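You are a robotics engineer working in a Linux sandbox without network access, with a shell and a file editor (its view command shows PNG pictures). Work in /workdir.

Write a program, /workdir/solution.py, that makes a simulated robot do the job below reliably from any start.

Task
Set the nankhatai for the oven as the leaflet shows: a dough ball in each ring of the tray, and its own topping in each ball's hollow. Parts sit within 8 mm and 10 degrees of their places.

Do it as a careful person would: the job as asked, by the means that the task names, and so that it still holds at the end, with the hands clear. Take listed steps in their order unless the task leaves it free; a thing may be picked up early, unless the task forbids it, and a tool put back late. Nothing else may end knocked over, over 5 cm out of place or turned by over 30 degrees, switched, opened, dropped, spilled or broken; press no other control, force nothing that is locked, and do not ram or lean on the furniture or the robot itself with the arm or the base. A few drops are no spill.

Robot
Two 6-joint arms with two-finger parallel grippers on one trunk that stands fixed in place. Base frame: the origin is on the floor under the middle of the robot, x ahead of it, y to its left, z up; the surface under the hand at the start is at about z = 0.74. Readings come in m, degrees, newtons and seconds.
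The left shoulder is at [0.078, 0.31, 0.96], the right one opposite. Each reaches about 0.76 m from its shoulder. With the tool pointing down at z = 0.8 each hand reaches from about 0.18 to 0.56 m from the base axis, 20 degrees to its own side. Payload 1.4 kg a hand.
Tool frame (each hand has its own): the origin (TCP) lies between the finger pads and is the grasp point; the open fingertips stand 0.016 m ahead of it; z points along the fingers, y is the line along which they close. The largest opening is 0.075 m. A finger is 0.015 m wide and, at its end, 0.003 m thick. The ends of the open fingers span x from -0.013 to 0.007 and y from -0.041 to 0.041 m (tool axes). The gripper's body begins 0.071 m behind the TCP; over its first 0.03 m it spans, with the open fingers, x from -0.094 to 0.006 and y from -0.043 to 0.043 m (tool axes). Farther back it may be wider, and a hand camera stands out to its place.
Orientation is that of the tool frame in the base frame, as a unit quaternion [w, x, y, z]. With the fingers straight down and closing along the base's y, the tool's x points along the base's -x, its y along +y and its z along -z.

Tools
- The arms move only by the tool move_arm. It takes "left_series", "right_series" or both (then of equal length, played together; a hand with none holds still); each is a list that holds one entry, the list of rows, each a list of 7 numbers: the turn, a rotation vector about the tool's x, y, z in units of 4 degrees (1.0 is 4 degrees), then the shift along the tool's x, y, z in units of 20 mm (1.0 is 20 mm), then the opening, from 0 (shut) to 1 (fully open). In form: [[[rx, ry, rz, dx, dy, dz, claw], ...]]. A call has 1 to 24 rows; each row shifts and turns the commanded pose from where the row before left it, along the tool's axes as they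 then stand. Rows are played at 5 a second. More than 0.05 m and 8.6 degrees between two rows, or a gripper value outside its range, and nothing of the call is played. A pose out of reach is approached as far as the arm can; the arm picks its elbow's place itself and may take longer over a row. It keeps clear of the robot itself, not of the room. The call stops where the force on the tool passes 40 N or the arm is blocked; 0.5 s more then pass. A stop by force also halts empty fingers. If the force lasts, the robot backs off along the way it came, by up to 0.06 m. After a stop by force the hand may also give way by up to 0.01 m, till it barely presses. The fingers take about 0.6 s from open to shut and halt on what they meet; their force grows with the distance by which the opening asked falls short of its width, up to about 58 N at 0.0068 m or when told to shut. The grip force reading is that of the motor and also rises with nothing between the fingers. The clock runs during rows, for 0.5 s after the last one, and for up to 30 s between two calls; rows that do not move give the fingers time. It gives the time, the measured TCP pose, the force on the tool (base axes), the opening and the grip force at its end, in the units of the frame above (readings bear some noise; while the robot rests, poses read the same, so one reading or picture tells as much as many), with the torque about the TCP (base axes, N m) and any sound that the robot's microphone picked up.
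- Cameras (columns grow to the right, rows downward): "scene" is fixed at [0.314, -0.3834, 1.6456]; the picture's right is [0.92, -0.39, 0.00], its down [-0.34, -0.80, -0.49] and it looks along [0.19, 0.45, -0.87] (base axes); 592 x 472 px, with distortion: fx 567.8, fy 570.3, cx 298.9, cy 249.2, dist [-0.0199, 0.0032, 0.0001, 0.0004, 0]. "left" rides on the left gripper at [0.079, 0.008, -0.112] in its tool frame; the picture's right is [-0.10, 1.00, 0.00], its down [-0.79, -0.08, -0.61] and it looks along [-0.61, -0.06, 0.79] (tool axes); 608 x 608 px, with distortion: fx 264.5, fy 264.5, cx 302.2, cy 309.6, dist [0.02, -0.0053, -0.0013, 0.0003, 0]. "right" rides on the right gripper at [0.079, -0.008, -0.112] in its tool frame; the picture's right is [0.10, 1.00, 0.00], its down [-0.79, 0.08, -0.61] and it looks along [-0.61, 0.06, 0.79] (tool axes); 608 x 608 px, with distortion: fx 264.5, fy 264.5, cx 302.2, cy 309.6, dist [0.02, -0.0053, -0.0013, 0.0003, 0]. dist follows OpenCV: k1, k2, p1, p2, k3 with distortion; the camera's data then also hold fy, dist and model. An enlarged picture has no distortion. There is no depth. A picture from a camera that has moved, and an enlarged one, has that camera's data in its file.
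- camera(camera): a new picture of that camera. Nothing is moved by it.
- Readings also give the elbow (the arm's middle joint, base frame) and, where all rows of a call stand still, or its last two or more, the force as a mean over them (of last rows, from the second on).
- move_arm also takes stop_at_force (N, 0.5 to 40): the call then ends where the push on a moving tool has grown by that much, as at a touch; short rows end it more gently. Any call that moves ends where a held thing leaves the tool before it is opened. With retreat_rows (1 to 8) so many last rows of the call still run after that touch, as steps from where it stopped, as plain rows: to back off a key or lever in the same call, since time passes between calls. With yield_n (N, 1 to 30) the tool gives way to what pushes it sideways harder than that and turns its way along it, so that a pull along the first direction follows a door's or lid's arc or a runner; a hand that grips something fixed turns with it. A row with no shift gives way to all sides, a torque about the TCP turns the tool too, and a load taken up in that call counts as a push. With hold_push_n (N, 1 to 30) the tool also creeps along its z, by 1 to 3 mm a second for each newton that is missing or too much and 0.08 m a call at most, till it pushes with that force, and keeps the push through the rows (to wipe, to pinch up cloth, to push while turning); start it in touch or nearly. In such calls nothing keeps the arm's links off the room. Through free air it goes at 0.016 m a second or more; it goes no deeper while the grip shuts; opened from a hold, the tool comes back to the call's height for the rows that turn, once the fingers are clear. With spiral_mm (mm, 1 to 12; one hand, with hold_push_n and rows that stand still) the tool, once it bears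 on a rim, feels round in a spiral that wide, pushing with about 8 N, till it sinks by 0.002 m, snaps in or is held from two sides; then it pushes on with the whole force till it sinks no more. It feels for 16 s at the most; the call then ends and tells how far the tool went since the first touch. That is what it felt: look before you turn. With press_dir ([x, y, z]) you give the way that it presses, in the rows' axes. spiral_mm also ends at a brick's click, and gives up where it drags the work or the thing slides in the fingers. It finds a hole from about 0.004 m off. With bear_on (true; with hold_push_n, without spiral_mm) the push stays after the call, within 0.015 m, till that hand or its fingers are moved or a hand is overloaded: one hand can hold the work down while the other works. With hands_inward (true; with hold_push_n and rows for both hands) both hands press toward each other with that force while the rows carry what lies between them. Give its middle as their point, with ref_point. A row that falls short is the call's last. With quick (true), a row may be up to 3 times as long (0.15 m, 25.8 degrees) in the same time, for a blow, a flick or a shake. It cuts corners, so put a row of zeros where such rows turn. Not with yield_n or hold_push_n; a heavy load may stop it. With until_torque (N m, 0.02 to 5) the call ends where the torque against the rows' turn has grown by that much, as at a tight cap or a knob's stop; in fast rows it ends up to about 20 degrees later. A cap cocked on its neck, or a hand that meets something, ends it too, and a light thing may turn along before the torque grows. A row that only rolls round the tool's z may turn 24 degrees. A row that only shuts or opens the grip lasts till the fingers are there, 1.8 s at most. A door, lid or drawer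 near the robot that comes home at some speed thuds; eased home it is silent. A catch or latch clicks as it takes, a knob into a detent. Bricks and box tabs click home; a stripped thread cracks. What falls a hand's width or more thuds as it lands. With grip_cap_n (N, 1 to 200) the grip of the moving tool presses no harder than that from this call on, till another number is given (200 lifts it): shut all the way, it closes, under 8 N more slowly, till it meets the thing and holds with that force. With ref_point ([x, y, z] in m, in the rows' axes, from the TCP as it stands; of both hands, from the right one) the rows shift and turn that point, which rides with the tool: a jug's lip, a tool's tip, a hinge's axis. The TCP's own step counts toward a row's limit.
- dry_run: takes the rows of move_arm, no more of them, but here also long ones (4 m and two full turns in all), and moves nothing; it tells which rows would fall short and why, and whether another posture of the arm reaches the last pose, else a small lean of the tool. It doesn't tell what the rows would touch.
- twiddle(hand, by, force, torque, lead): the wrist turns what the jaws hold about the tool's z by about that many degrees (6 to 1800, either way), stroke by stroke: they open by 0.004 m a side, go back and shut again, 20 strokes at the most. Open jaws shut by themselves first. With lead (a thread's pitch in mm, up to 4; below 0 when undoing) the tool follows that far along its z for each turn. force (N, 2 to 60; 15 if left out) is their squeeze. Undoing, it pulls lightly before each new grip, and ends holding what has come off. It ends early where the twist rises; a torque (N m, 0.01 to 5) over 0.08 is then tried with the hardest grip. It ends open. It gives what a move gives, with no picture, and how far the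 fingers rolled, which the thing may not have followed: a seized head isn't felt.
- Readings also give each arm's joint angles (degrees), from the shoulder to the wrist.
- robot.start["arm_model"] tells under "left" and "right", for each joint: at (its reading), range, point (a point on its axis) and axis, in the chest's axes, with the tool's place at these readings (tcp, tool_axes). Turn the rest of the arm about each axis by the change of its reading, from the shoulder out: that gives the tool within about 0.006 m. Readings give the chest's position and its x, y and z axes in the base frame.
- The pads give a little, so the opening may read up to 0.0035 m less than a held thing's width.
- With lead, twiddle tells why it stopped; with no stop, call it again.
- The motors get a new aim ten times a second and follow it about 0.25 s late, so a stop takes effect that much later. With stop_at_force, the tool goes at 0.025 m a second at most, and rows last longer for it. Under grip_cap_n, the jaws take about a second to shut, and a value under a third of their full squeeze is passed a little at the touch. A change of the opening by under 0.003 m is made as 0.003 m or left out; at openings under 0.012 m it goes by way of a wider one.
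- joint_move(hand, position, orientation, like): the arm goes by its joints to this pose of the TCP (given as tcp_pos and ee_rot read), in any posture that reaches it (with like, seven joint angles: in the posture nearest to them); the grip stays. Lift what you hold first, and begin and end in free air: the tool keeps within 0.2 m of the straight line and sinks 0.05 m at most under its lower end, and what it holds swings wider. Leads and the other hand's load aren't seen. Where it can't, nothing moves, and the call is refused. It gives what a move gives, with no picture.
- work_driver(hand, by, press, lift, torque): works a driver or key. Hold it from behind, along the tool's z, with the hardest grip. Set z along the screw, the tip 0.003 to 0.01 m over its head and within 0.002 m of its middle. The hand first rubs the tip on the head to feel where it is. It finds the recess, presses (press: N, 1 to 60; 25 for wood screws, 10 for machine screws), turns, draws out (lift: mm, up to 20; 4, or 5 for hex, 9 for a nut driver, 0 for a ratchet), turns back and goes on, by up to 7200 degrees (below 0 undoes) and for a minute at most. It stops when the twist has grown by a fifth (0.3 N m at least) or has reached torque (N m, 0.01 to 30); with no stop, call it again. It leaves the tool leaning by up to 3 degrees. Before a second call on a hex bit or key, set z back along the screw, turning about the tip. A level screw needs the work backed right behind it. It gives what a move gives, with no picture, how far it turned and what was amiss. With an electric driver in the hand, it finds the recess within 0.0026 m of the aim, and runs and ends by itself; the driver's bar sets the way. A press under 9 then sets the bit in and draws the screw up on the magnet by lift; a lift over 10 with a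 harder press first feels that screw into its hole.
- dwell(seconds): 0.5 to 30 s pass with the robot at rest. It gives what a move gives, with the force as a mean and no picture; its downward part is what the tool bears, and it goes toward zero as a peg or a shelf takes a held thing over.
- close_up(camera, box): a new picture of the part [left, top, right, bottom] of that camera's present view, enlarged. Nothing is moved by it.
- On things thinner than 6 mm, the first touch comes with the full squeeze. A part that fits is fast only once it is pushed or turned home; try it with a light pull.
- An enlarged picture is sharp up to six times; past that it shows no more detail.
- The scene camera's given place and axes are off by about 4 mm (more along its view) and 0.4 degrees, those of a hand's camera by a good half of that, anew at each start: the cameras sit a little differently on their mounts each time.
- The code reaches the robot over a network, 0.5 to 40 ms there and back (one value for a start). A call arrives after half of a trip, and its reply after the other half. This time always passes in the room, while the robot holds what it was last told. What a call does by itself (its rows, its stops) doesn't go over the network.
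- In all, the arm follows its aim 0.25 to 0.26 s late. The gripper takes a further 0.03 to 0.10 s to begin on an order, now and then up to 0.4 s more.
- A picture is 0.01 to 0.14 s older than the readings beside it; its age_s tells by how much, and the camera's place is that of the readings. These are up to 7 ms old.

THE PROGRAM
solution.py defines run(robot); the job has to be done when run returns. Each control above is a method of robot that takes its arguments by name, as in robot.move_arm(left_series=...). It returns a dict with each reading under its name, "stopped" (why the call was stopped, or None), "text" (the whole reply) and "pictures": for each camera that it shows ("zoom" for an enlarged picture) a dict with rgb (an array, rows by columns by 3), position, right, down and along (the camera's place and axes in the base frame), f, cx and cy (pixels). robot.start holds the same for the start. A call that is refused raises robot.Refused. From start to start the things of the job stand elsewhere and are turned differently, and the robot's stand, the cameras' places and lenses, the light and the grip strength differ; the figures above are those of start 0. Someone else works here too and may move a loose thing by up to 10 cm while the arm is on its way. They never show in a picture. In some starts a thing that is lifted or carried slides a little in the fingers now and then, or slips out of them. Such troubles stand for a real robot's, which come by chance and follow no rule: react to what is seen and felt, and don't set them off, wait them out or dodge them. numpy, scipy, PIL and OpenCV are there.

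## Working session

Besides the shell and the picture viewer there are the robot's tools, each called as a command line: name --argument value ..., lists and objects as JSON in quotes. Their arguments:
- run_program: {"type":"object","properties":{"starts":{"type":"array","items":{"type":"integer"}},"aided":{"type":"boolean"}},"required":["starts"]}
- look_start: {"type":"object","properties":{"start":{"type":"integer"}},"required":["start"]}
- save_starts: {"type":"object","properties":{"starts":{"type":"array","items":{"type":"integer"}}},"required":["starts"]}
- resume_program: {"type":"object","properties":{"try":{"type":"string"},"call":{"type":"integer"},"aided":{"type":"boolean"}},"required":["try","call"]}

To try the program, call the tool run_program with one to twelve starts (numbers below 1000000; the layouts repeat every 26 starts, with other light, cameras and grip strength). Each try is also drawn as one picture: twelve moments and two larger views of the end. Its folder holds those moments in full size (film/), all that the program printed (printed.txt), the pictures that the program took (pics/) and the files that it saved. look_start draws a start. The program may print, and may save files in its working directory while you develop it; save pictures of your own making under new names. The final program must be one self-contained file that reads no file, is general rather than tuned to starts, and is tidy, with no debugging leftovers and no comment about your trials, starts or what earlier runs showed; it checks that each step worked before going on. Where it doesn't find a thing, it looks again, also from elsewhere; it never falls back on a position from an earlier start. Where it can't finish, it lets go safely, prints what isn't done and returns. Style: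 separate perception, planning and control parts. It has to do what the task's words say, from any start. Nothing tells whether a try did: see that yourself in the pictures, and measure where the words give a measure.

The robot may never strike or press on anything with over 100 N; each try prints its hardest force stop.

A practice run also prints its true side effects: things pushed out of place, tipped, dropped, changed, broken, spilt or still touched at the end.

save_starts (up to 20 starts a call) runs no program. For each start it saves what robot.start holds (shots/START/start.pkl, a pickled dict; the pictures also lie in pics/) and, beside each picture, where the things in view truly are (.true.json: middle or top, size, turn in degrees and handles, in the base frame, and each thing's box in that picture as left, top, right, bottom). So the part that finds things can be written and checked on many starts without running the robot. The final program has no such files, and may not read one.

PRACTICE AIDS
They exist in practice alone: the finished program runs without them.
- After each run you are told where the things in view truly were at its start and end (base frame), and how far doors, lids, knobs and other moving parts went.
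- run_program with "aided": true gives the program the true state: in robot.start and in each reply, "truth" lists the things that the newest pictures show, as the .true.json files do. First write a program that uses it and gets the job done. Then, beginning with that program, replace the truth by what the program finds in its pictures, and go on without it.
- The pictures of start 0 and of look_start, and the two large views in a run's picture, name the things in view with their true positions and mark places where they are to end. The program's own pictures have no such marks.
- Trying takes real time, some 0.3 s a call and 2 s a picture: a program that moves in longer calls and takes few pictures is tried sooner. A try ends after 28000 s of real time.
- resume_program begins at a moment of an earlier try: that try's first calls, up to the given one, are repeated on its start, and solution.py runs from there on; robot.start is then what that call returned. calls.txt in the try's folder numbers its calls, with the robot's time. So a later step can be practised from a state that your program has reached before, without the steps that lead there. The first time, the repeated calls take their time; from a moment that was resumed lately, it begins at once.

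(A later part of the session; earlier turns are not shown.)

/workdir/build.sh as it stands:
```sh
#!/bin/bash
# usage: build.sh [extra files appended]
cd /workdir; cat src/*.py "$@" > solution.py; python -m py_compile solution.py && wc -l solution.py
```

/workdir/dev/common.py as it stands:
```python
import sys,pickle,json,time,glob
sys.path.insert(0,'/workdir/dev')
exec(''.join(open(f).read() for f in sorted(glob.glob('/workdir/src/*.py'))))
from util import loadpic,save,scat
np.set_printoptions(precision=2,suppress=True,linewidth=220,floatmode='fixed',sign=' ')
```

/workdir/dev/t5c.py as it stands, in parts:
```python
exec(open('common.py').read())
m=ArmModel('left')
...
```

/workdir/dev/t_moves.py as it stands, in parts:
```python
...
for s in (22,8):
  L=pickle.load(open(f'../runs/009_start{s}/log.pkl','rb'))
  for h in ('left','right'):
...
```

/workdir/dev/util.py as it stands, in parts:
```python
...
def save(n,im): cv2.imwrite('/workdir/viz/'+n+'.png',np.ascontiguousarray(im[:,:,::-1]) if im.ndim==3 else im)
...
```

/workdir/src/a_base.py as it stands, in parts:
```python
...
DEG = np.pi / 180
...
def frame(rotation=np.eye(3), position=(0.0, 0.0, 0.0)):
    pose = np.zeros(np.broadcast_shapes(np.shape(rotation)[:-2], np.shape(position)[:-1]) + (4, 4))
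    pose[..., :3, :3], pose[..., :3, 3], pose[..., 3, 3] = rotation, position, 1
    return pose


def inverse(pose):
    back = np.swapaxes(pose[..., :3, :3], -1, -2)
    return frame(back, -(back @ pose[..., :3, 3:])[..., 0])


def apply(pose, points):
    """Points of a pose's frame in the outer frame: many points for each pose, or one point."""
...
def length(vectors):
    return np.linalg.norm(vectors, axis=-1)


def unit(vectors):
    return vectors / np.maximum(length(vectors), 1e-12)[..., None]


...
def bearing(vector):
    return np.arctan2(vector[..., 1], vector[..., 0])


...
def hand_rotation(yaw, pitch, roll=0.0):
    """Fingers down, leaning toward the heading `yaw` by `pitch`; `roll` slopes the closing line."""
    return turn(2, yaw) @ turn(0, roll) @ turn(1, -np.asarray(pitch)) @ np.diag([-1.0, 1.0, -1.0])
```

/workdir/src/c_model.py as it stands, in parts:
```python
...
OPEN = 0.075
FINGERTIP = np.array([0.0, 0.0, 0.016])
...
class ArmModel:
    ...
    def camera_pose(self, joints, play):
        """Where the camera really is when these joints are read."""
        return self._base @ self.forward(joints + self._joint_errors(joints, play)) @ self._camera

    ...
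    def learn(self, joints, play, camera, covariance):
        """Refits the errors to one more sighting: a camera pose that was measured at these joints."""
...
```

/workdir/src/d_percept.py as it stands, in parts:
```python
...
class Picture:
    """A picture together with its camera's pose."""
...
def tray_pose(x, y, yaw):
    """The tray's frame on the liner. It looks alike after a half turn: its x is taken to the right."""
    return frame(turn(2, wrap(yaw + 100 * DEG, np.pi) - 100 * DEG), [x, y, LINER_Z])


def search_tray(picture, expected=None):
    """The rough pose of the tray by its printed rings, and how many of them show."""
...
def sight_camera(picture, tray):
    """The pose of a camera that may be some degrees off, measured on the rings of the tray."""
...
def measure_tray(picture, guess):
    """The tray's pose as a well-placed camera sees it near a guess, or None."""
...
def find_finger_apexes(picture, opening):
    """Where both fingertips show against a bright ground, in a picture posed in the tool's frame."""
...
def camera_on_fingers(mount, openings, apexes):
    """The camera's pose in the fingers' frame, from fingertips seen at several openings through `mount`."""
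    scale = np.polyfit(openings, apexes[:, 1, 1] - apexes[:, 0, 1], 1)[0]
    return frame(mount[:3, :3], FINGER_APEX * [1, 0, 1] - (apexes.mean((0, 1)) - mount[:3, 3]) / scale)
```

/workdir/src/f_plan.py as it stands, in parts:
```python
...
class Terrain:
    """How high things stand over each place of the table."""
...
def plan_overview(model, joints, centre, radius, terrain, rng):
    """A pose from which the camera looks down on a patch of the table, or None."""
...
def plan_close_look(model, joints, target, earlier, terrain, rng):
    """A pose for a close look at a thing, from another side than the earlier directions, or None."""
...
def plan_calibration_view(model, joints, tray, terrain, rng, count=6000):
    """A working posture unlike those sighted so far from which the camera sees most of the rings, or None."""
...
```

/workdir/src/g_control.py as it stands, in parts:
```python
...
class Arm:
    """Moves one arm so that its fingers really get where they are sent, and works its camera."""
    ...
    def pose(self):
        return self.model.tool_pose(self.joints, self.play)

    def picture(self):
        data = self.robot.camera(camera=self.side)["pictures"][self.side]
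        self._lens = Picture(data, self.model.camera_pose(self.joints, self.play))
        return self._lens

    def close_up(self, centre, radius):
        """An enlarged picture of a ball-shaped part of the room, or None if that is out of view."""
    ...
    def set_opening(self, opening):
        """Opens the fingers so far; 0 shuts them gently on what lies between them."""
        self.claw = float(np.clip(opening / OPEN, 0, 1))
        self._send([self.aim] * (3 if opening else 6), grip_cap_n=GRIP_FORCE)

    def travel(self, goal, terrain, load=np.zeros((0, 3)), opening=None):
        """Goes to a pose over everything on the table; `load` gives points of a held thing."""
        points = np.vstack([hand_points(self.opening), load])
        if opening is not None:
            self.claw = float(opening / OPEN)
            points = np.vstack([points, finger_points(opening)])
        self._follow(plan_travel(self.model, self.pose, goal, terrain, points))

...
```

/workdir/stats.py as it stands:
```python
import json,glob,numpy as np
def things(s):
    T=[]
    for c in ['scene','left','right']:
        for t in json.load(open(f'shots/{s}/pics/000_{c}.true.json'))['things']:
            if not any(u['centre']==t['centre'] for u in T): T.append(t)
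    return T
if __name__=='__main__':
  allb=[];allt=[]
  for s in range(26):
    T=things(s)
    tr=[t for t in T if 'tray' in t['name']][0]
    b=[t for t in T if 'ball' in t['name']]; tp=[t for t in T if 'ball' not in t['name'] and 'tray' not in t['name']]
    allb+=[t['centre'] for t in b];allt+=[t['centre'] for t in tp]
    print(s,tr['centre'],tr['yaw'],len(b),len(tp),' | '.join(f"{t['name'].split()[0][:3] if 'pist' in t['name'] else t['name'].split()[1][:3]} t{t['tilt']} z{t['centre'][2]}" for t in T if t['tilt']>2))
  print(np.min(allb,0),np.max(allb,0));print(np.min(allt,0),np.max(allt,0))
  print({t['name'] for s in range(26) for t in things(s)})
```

View /workdir/viz/leaf.png

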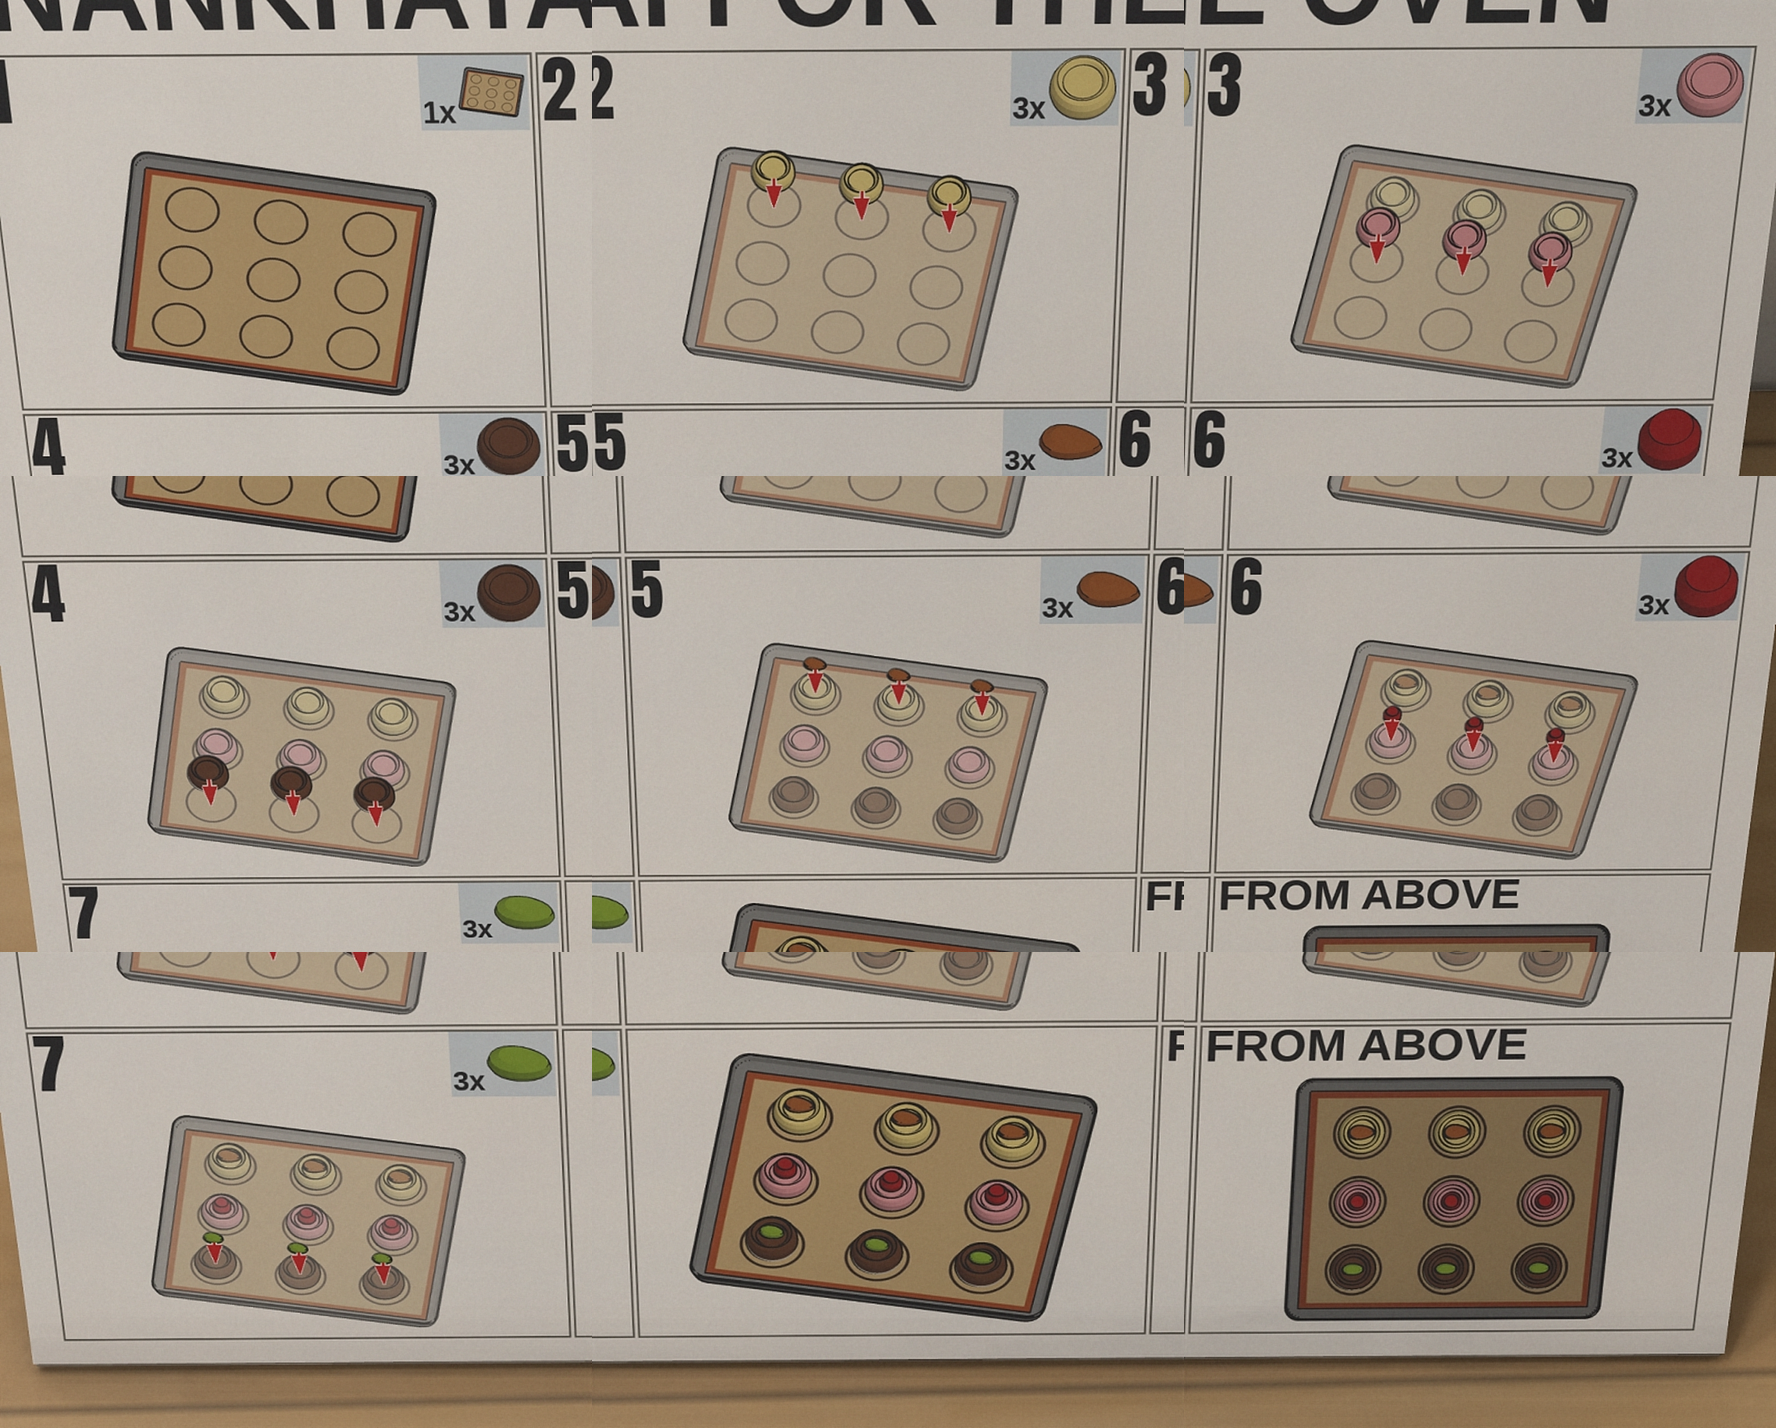

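View /workdir/viz/obj.png

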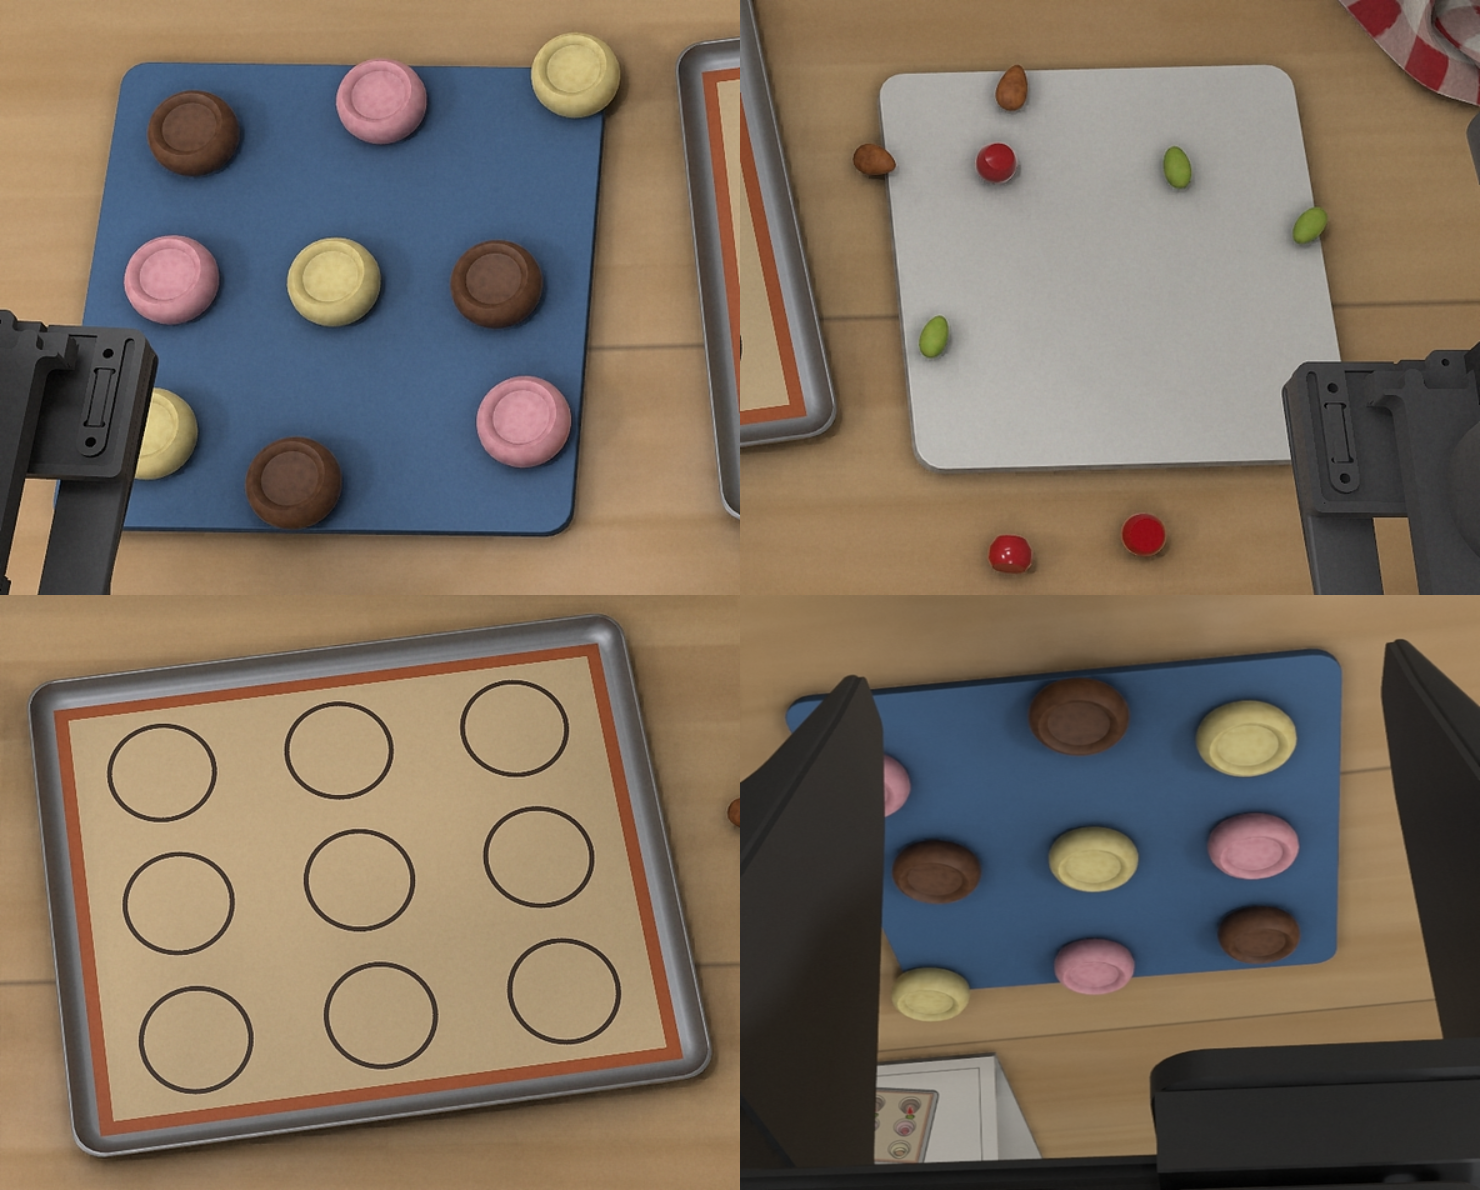

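```bash
cd /workdir && python stats.py
```

```text
0 [0.54, 0.125, 0.746] -90.0 8 7 alm t180 z0.744 | alm t72 z0.746
1 [0.532, 0.087, 0.746] -90.0 8 7 alm t72 z0.746
2 [0.549, 0.034, 0.746] -84.0 8 7 alm t45 z0.749 | che t161 z0.747 | che t90 z0.749
3 [0.547, 0.12, 0.746] -89.0 8 7 dou t26 z0.755 | pis t180 z0.745
4 [0.527, 0.248, 0.746] -89.0 8 7 alm t72 z0.746 | dou t28 z0.755 | che t118 z0.748
5 [0.54, 0.125, 0.746] -90.0 8 7 dou t27 z0.755 | che t161 z0.747
6 [0.54, 0.125, 0.746] -90.0 8 7 
7 [0.55, 0.078, 0.746] -178.0 8 7 dou t27 z0.755 | che t161 z0.747 | pis t76 z0.746
8 [0.54, 0.125, 0.746] -90.0 8 7 dou t23 z0.755 | che t90 z0.749
9 [0.527, 0.126, 0.746] -91.0 8 7 dou t22 z0.754 | che t161 z0.747
10 [0.531, 0.072, 0.746] -90.0 8 7 alm t45 z0.746 | che t161 z0.747 | che t161 z0.747
11 [0.516, 0.183, 0.746] -91.0 8 7 che t180 z0.747 | che t180 z0.747
12 [0.554, 0.231, 0.746] -89.0 8 7 che t161 z0.747
13 [0.52, 0.221, 0.746] -90.0 8 7 dou t29 z0.756 | pis t180 z0.745
14 [0.54, 0.125, 0.746] -90.0 8 7 alm t180 z0.744 | che t118 z0.748
15 [0.533, 0.13, 0.746] -87.0 8 7 dou t22 z0.754 | che t118 z0.748
16 [0.507, 0.25, 0.746] -96.0 8 7 dou t26 z0.755 | che t161 z0.747
17 [0.54, 0.125, 0.746] -90.0 8 7 che t161 z0.747
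18 [0.548, 0.07, 0.746] -87.0 8 7 
19 [0.54, 0.075, 0.746] -90.0 8 7 alm t180 z0.744 | alm t56 z0.749 | dou t27 z0.755 | pis t37 z0.748
20 [0.513, 0.173, 0.746] -89.0 8 7 che t118 z0.748
21 [0.538, 0.056, 0.746] -176.0 9 6 dou t18 z0.753 | che t161 z0.747 | dou t26 z0.755 | pis t76 z0.746
22 [0.544, 0.225, 0.746] -89.0 8 7 alm t73 z0.746 | alm t100 z0.746 | che t118 z0.748
23 [0.553, 0.228, 0.746] -92.0 8 7 dou t23 z0.754 | alm t180 z0.744 | pis t52 z0.749 | dou t25 z0.755
24 [0.514, 0.167, 0.746] -92.0 8 7 alm t72 z0.746 | dou t24 z0.755 | dou t23 z0.754 | che t180 z0.747
25 [0.541, 0.177, 0.746] -89.0 8 7 alm t61 z0.75 | alm t72 z0.746
[0.413 0.237 0.753] [0.656 0.63  0.756]
[ 0.372 -0.345  0.744] [0.654 0.071 0.755]
{'candied cherry', 'lined oven tray', 'cardamom dough ball', 'cocoa dough ball', 'whole almond', 'rose dough ball', 'pistachio kernel'}
```

```bash
cd /workdir/dev && cat > v3.py <<'E'
exec(open('common.py').read())
for s in (22,8):
    L=pickle.load(open(f'../runs/009_start{s}/log.pkl','rb'))
    ims=[]
    for v in L['views']:
        im=cv2.resize(v['pic']['rgb'],(200,200),interpolation=cv2.INTER_AREA)
        t=v['t']
        cv2.putText(im,(t['name'][:10]+' %d %d'%(t['tilt'],t['yaw'])) if t else 'none',(2,12),0,0.45,(255,255,255))
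        ims.append(im)
    print(len(ims),v['pic']['rgb'].shape,v['pic']['f'])
    while len(ims)%9: ims.append(ims[0]*0)
    save(f'mv{s}',np.vstack([np.hstack(ims[i:i+9]) for i in range(0,len(ims),9)]))
E
python v3.py
```

```text
27 (608, 608, 3) 1244.2
30 (608, 608, 3) 1564.2
```

View /workdir/viz/mv22.png

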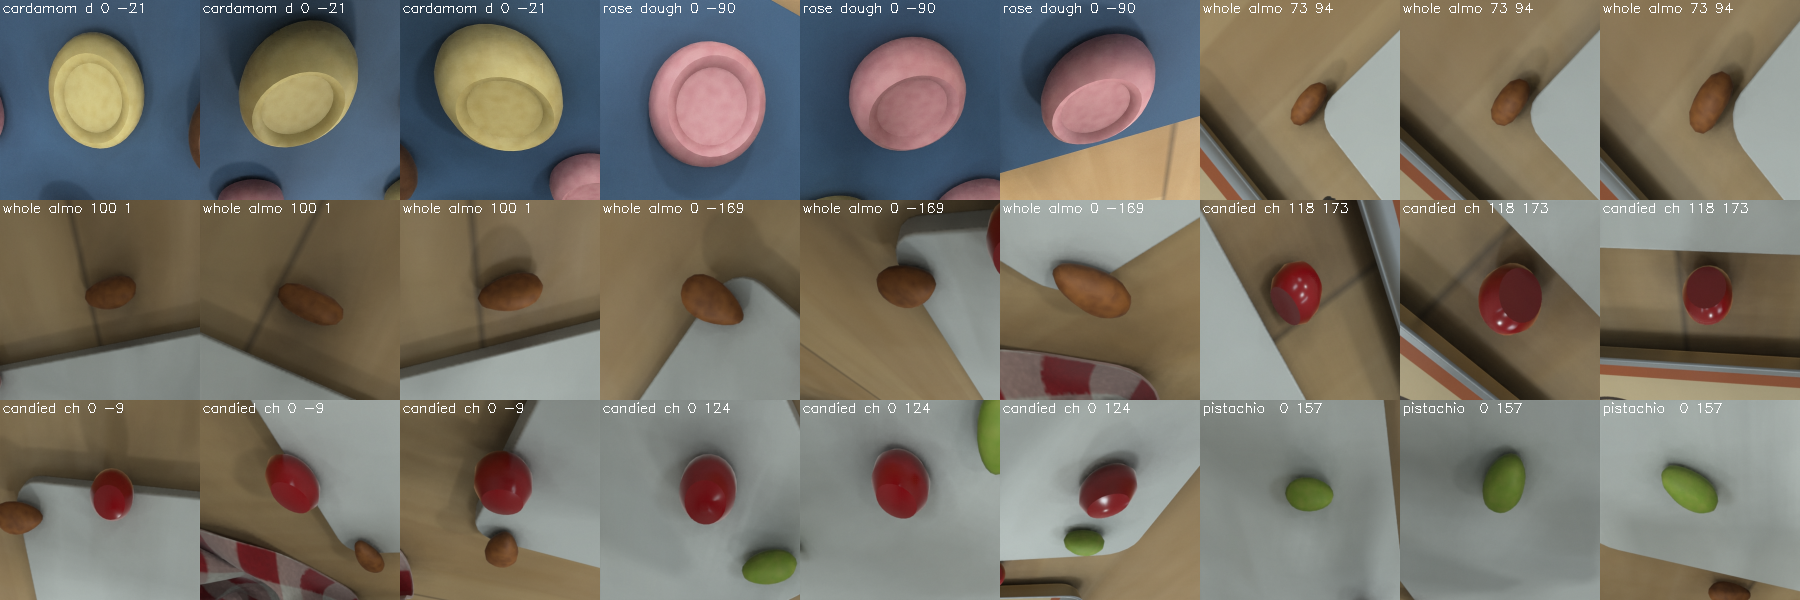

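View /workdir/viz/mv8.png

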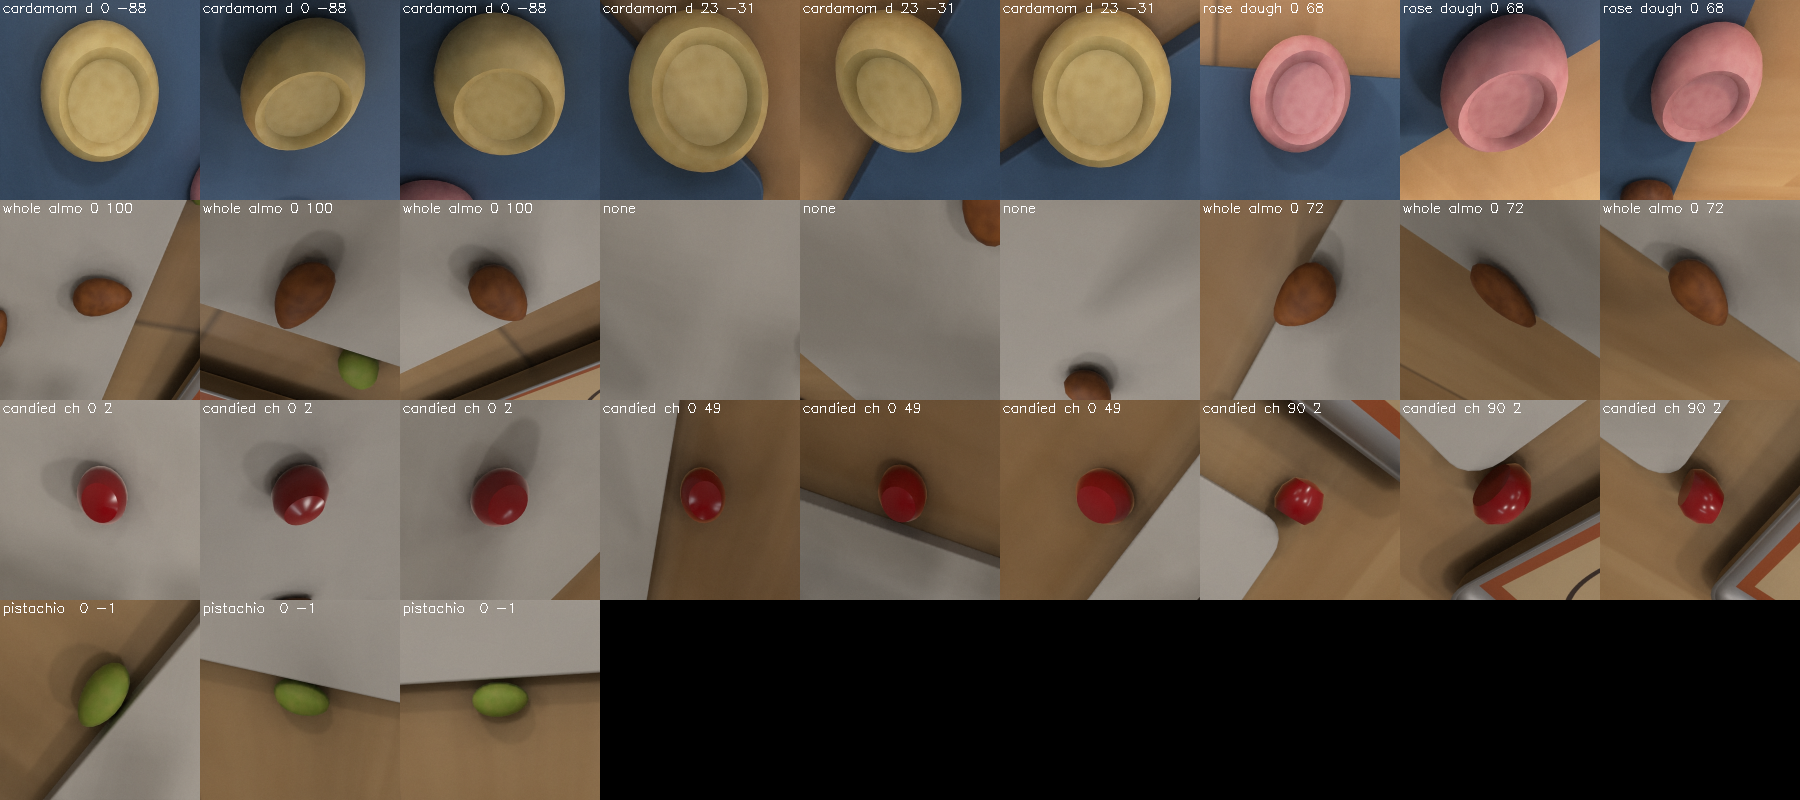

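```bash
cd /workdir && df -h . | tail -1 && free -g | head -2 && ls runs/009_start22/pics | head -8 && du -sh runs/009_start22 && cat runs/009_start22/pics/$(ls runs/009_start22/pics | grep zoom | grep json | head -1)
cat > dev/exp6.py <<'E'

import pickle
class Tap:
    def __init__(s,robot): s.r=robot;s.start=robot.start;s.Refused=robot.Refused;s.last=None
    def __getattr__(s,n):
        def f(**k):
            s.last=getattr(s.r,n)(**k);return s.last
        return f
def pack(p):
    d={k:v for k,v in p.items() if k!='rgb'};d['png']=cv2.imencode('.png',p['rgb'])[1];return d
def run(robot):
    robot=Tap(robot)
    rng=np.random.default_rng(0);LOG=dict(views=[],cal={},over=[],scene=[],tips=[])
    arms={h:Arm(robot,h) for h in ('left','right')};flat=Terrain(0.79)
    rest={'left':frame(hand_rotation(35*DEG,0),[0.25,0.45,0.88]),'right':frame(hand_rotation(-5*DEG,0),[0.28,-0.32,0.88])}
    for h,a in arms.items(): a.travel(rest[h],flat)
    rep=robot.camera(camera='scene');sc=Picture(rep['pictures']['scene']);tray,cnt=search_tray(sc);tray=measure_tray(sc,tray)
    LOG['scene'].append(dict(pic=pack(rep['pictures']['scene']),truth=rep['truth']))
    tt=[t for t in rep['truth'] if 'tray' in t['name']][0];print('tray',cnt,None if tray is None else (tray[:2,3]-tt['centre'][:2])*1000)
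    tray=tray_pose(*tt['centre'][:2],tt['yaw']*DEG);LOG['tray']=tray
    for h,a in arms.items():
        m=a.model;err=[]
        for i in range(10):
            a.travel(plan_calibration_view(m,a.joints,tray,flat,rng),flat);p=a.picture();P=p.pose;f=sight_camera(p,tray)
            if f is None: err.append(-1);continue
            tip=inverse(m.mount)[:3,3];err.append(length(apply(P,tip)-apply(f[0],tip))*1000);m.learn(a.joints,a.play,*f)
        print(h,np.round(err,1))
        a.travel(frame(hand_rotation(bearing(np.array([0.3,-m.sign*0.15,0])-m.foot),0),[0.3,-m.sign*0.15,0.84]),flat)
        mount=frame(m._camera[:3,:3],m.nominal_mount[:3,3]);W=[];A=[]
        for w in (0.06,0.04,0.02):
            a.set_opening(w);p=a.close_up(apply(a.pose,FINGERTIP),0.045);p.pose=mount;ap=find_finger_apexes(p,a.opening)
            LOG['tips'].append(dict(h=h,pic=pack(robot.last['pictures']['zoom']),pose=mount,w=a.opening))
            if ap is None: print('no apex',w);continue
            W.append(a.opening);A.append(ap)
        if len(W)>1:
            m.mount=camera_on_fingers(mount,np.array(W),np.array(A));A=np.array(A);print(' mount',np.round(m.mount[:3,3]*1000,2),'model',np.round(m._camera[:3,3]*1000,2),np.round((A[:,1,1]-A[:,0,1]-W)*1000,2))
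        a.set_opening(OPEN);LOG['cal'][h]=dict(err=m._errors,mount=m.mount,sight=m.sightings)
        centres=[tray[:3,3]+[0,0.29,0],tray[:3,3]+[-0.05,0.2,0],tray[:3,3]] if h=='left' else [tray[:3,3]+[0,-0.27,0],tray[:3,3]+[-0.08,-0.2,0],tray[:3,3]+[0.02,-0.35,0]]
        things=[]
        for c in centres:
            a.travel(plan_overview(m,a.joints,c,0.17,flat,rng),flat);rep=robot.camera(camera=h)
            LOG['over'].append(dict(h=h,pic=pack(rep['pictures'][h]),pose=m.camera_pose(a.joints,a.play),tool=a.pose,truth=rep['truth']))
            tr=rep['truth']
            for box in ([0,0,304,304],[304,0,608,304],[152,152,456,456],[0,200,304,504],[304,200,608,504]):
                tr=tr+robot.close_up(camera=h,box=box)['truth']
            LOG['over'][-1]['truth']=tr
            for t in tr:
                if not any(length(np.array(u['centre'])-t['centre'])<0.004 for u in things): things.append(t)
        things=[t for t in things if ('ball' in t['name'])==(h=='left') and 'tray' not in t['name']]
        if h=='left': things=[t for i,t in enumerate(things) if t['tilt']>3 or t['centre'][2]<0.755 or i%3==0]
        low=Terrain(0.768)
        for t in things:
            dirs=[];c=np.array(t['centre'])
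            for k in range(3 if h=='left' else 4):
                T=plan_close_look(m,a.joints,c,dirs,low,rng) if h=='left' else plan_close_look(m,a.joints,c,dirs,Terrain(0.762),rng)
                if T is None: print('no look',t['name'],c);break
                a.travel(T,low);p=a.close_up(c,0.03 if h=='left' else 0.022)
                dirs.append(unit(p.pose[:3,3]-c));near=[u for u in robot.last['truth'] if u['name']==t['name'] and length(np.array(u['centre'])-c)<0.01]
                LOG['views'].append(dict(h=h,t=near[0] if near else None,id=tuple(t['centre']),pic=pack(robot.last['pictures']['zoom']),pose=p.pose,tool=a.pose))
        a.travel(rest[h],flat)
    pickle.dump(LOG,open('log.pkl','wb'))
E
./build.sh dev/exp6.py
```

```text
/dev/vda        252G  2.7G   79G   4% /
               total        used        free      shared  buff/cache   available
Mem:               3           0           3           0           0           3
000_left.json
000_left.png
000_right.json
000_right.png
000_scene.json
000_scene.png
004_scene.json
004_scene.png
67M	runs/009_start22
{"position": [0.2386, 0.1992, 0.9533], "right": [0.6501, 0.7597, 0.0128], "down": [0.6013, -0.5248, 0.6026], "along": [0.4645, -0.3841, -0.798], "f": 970.9, "cx": 304.6, "cy": 404.4, "age_s": 0.025}798 solution.py
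```

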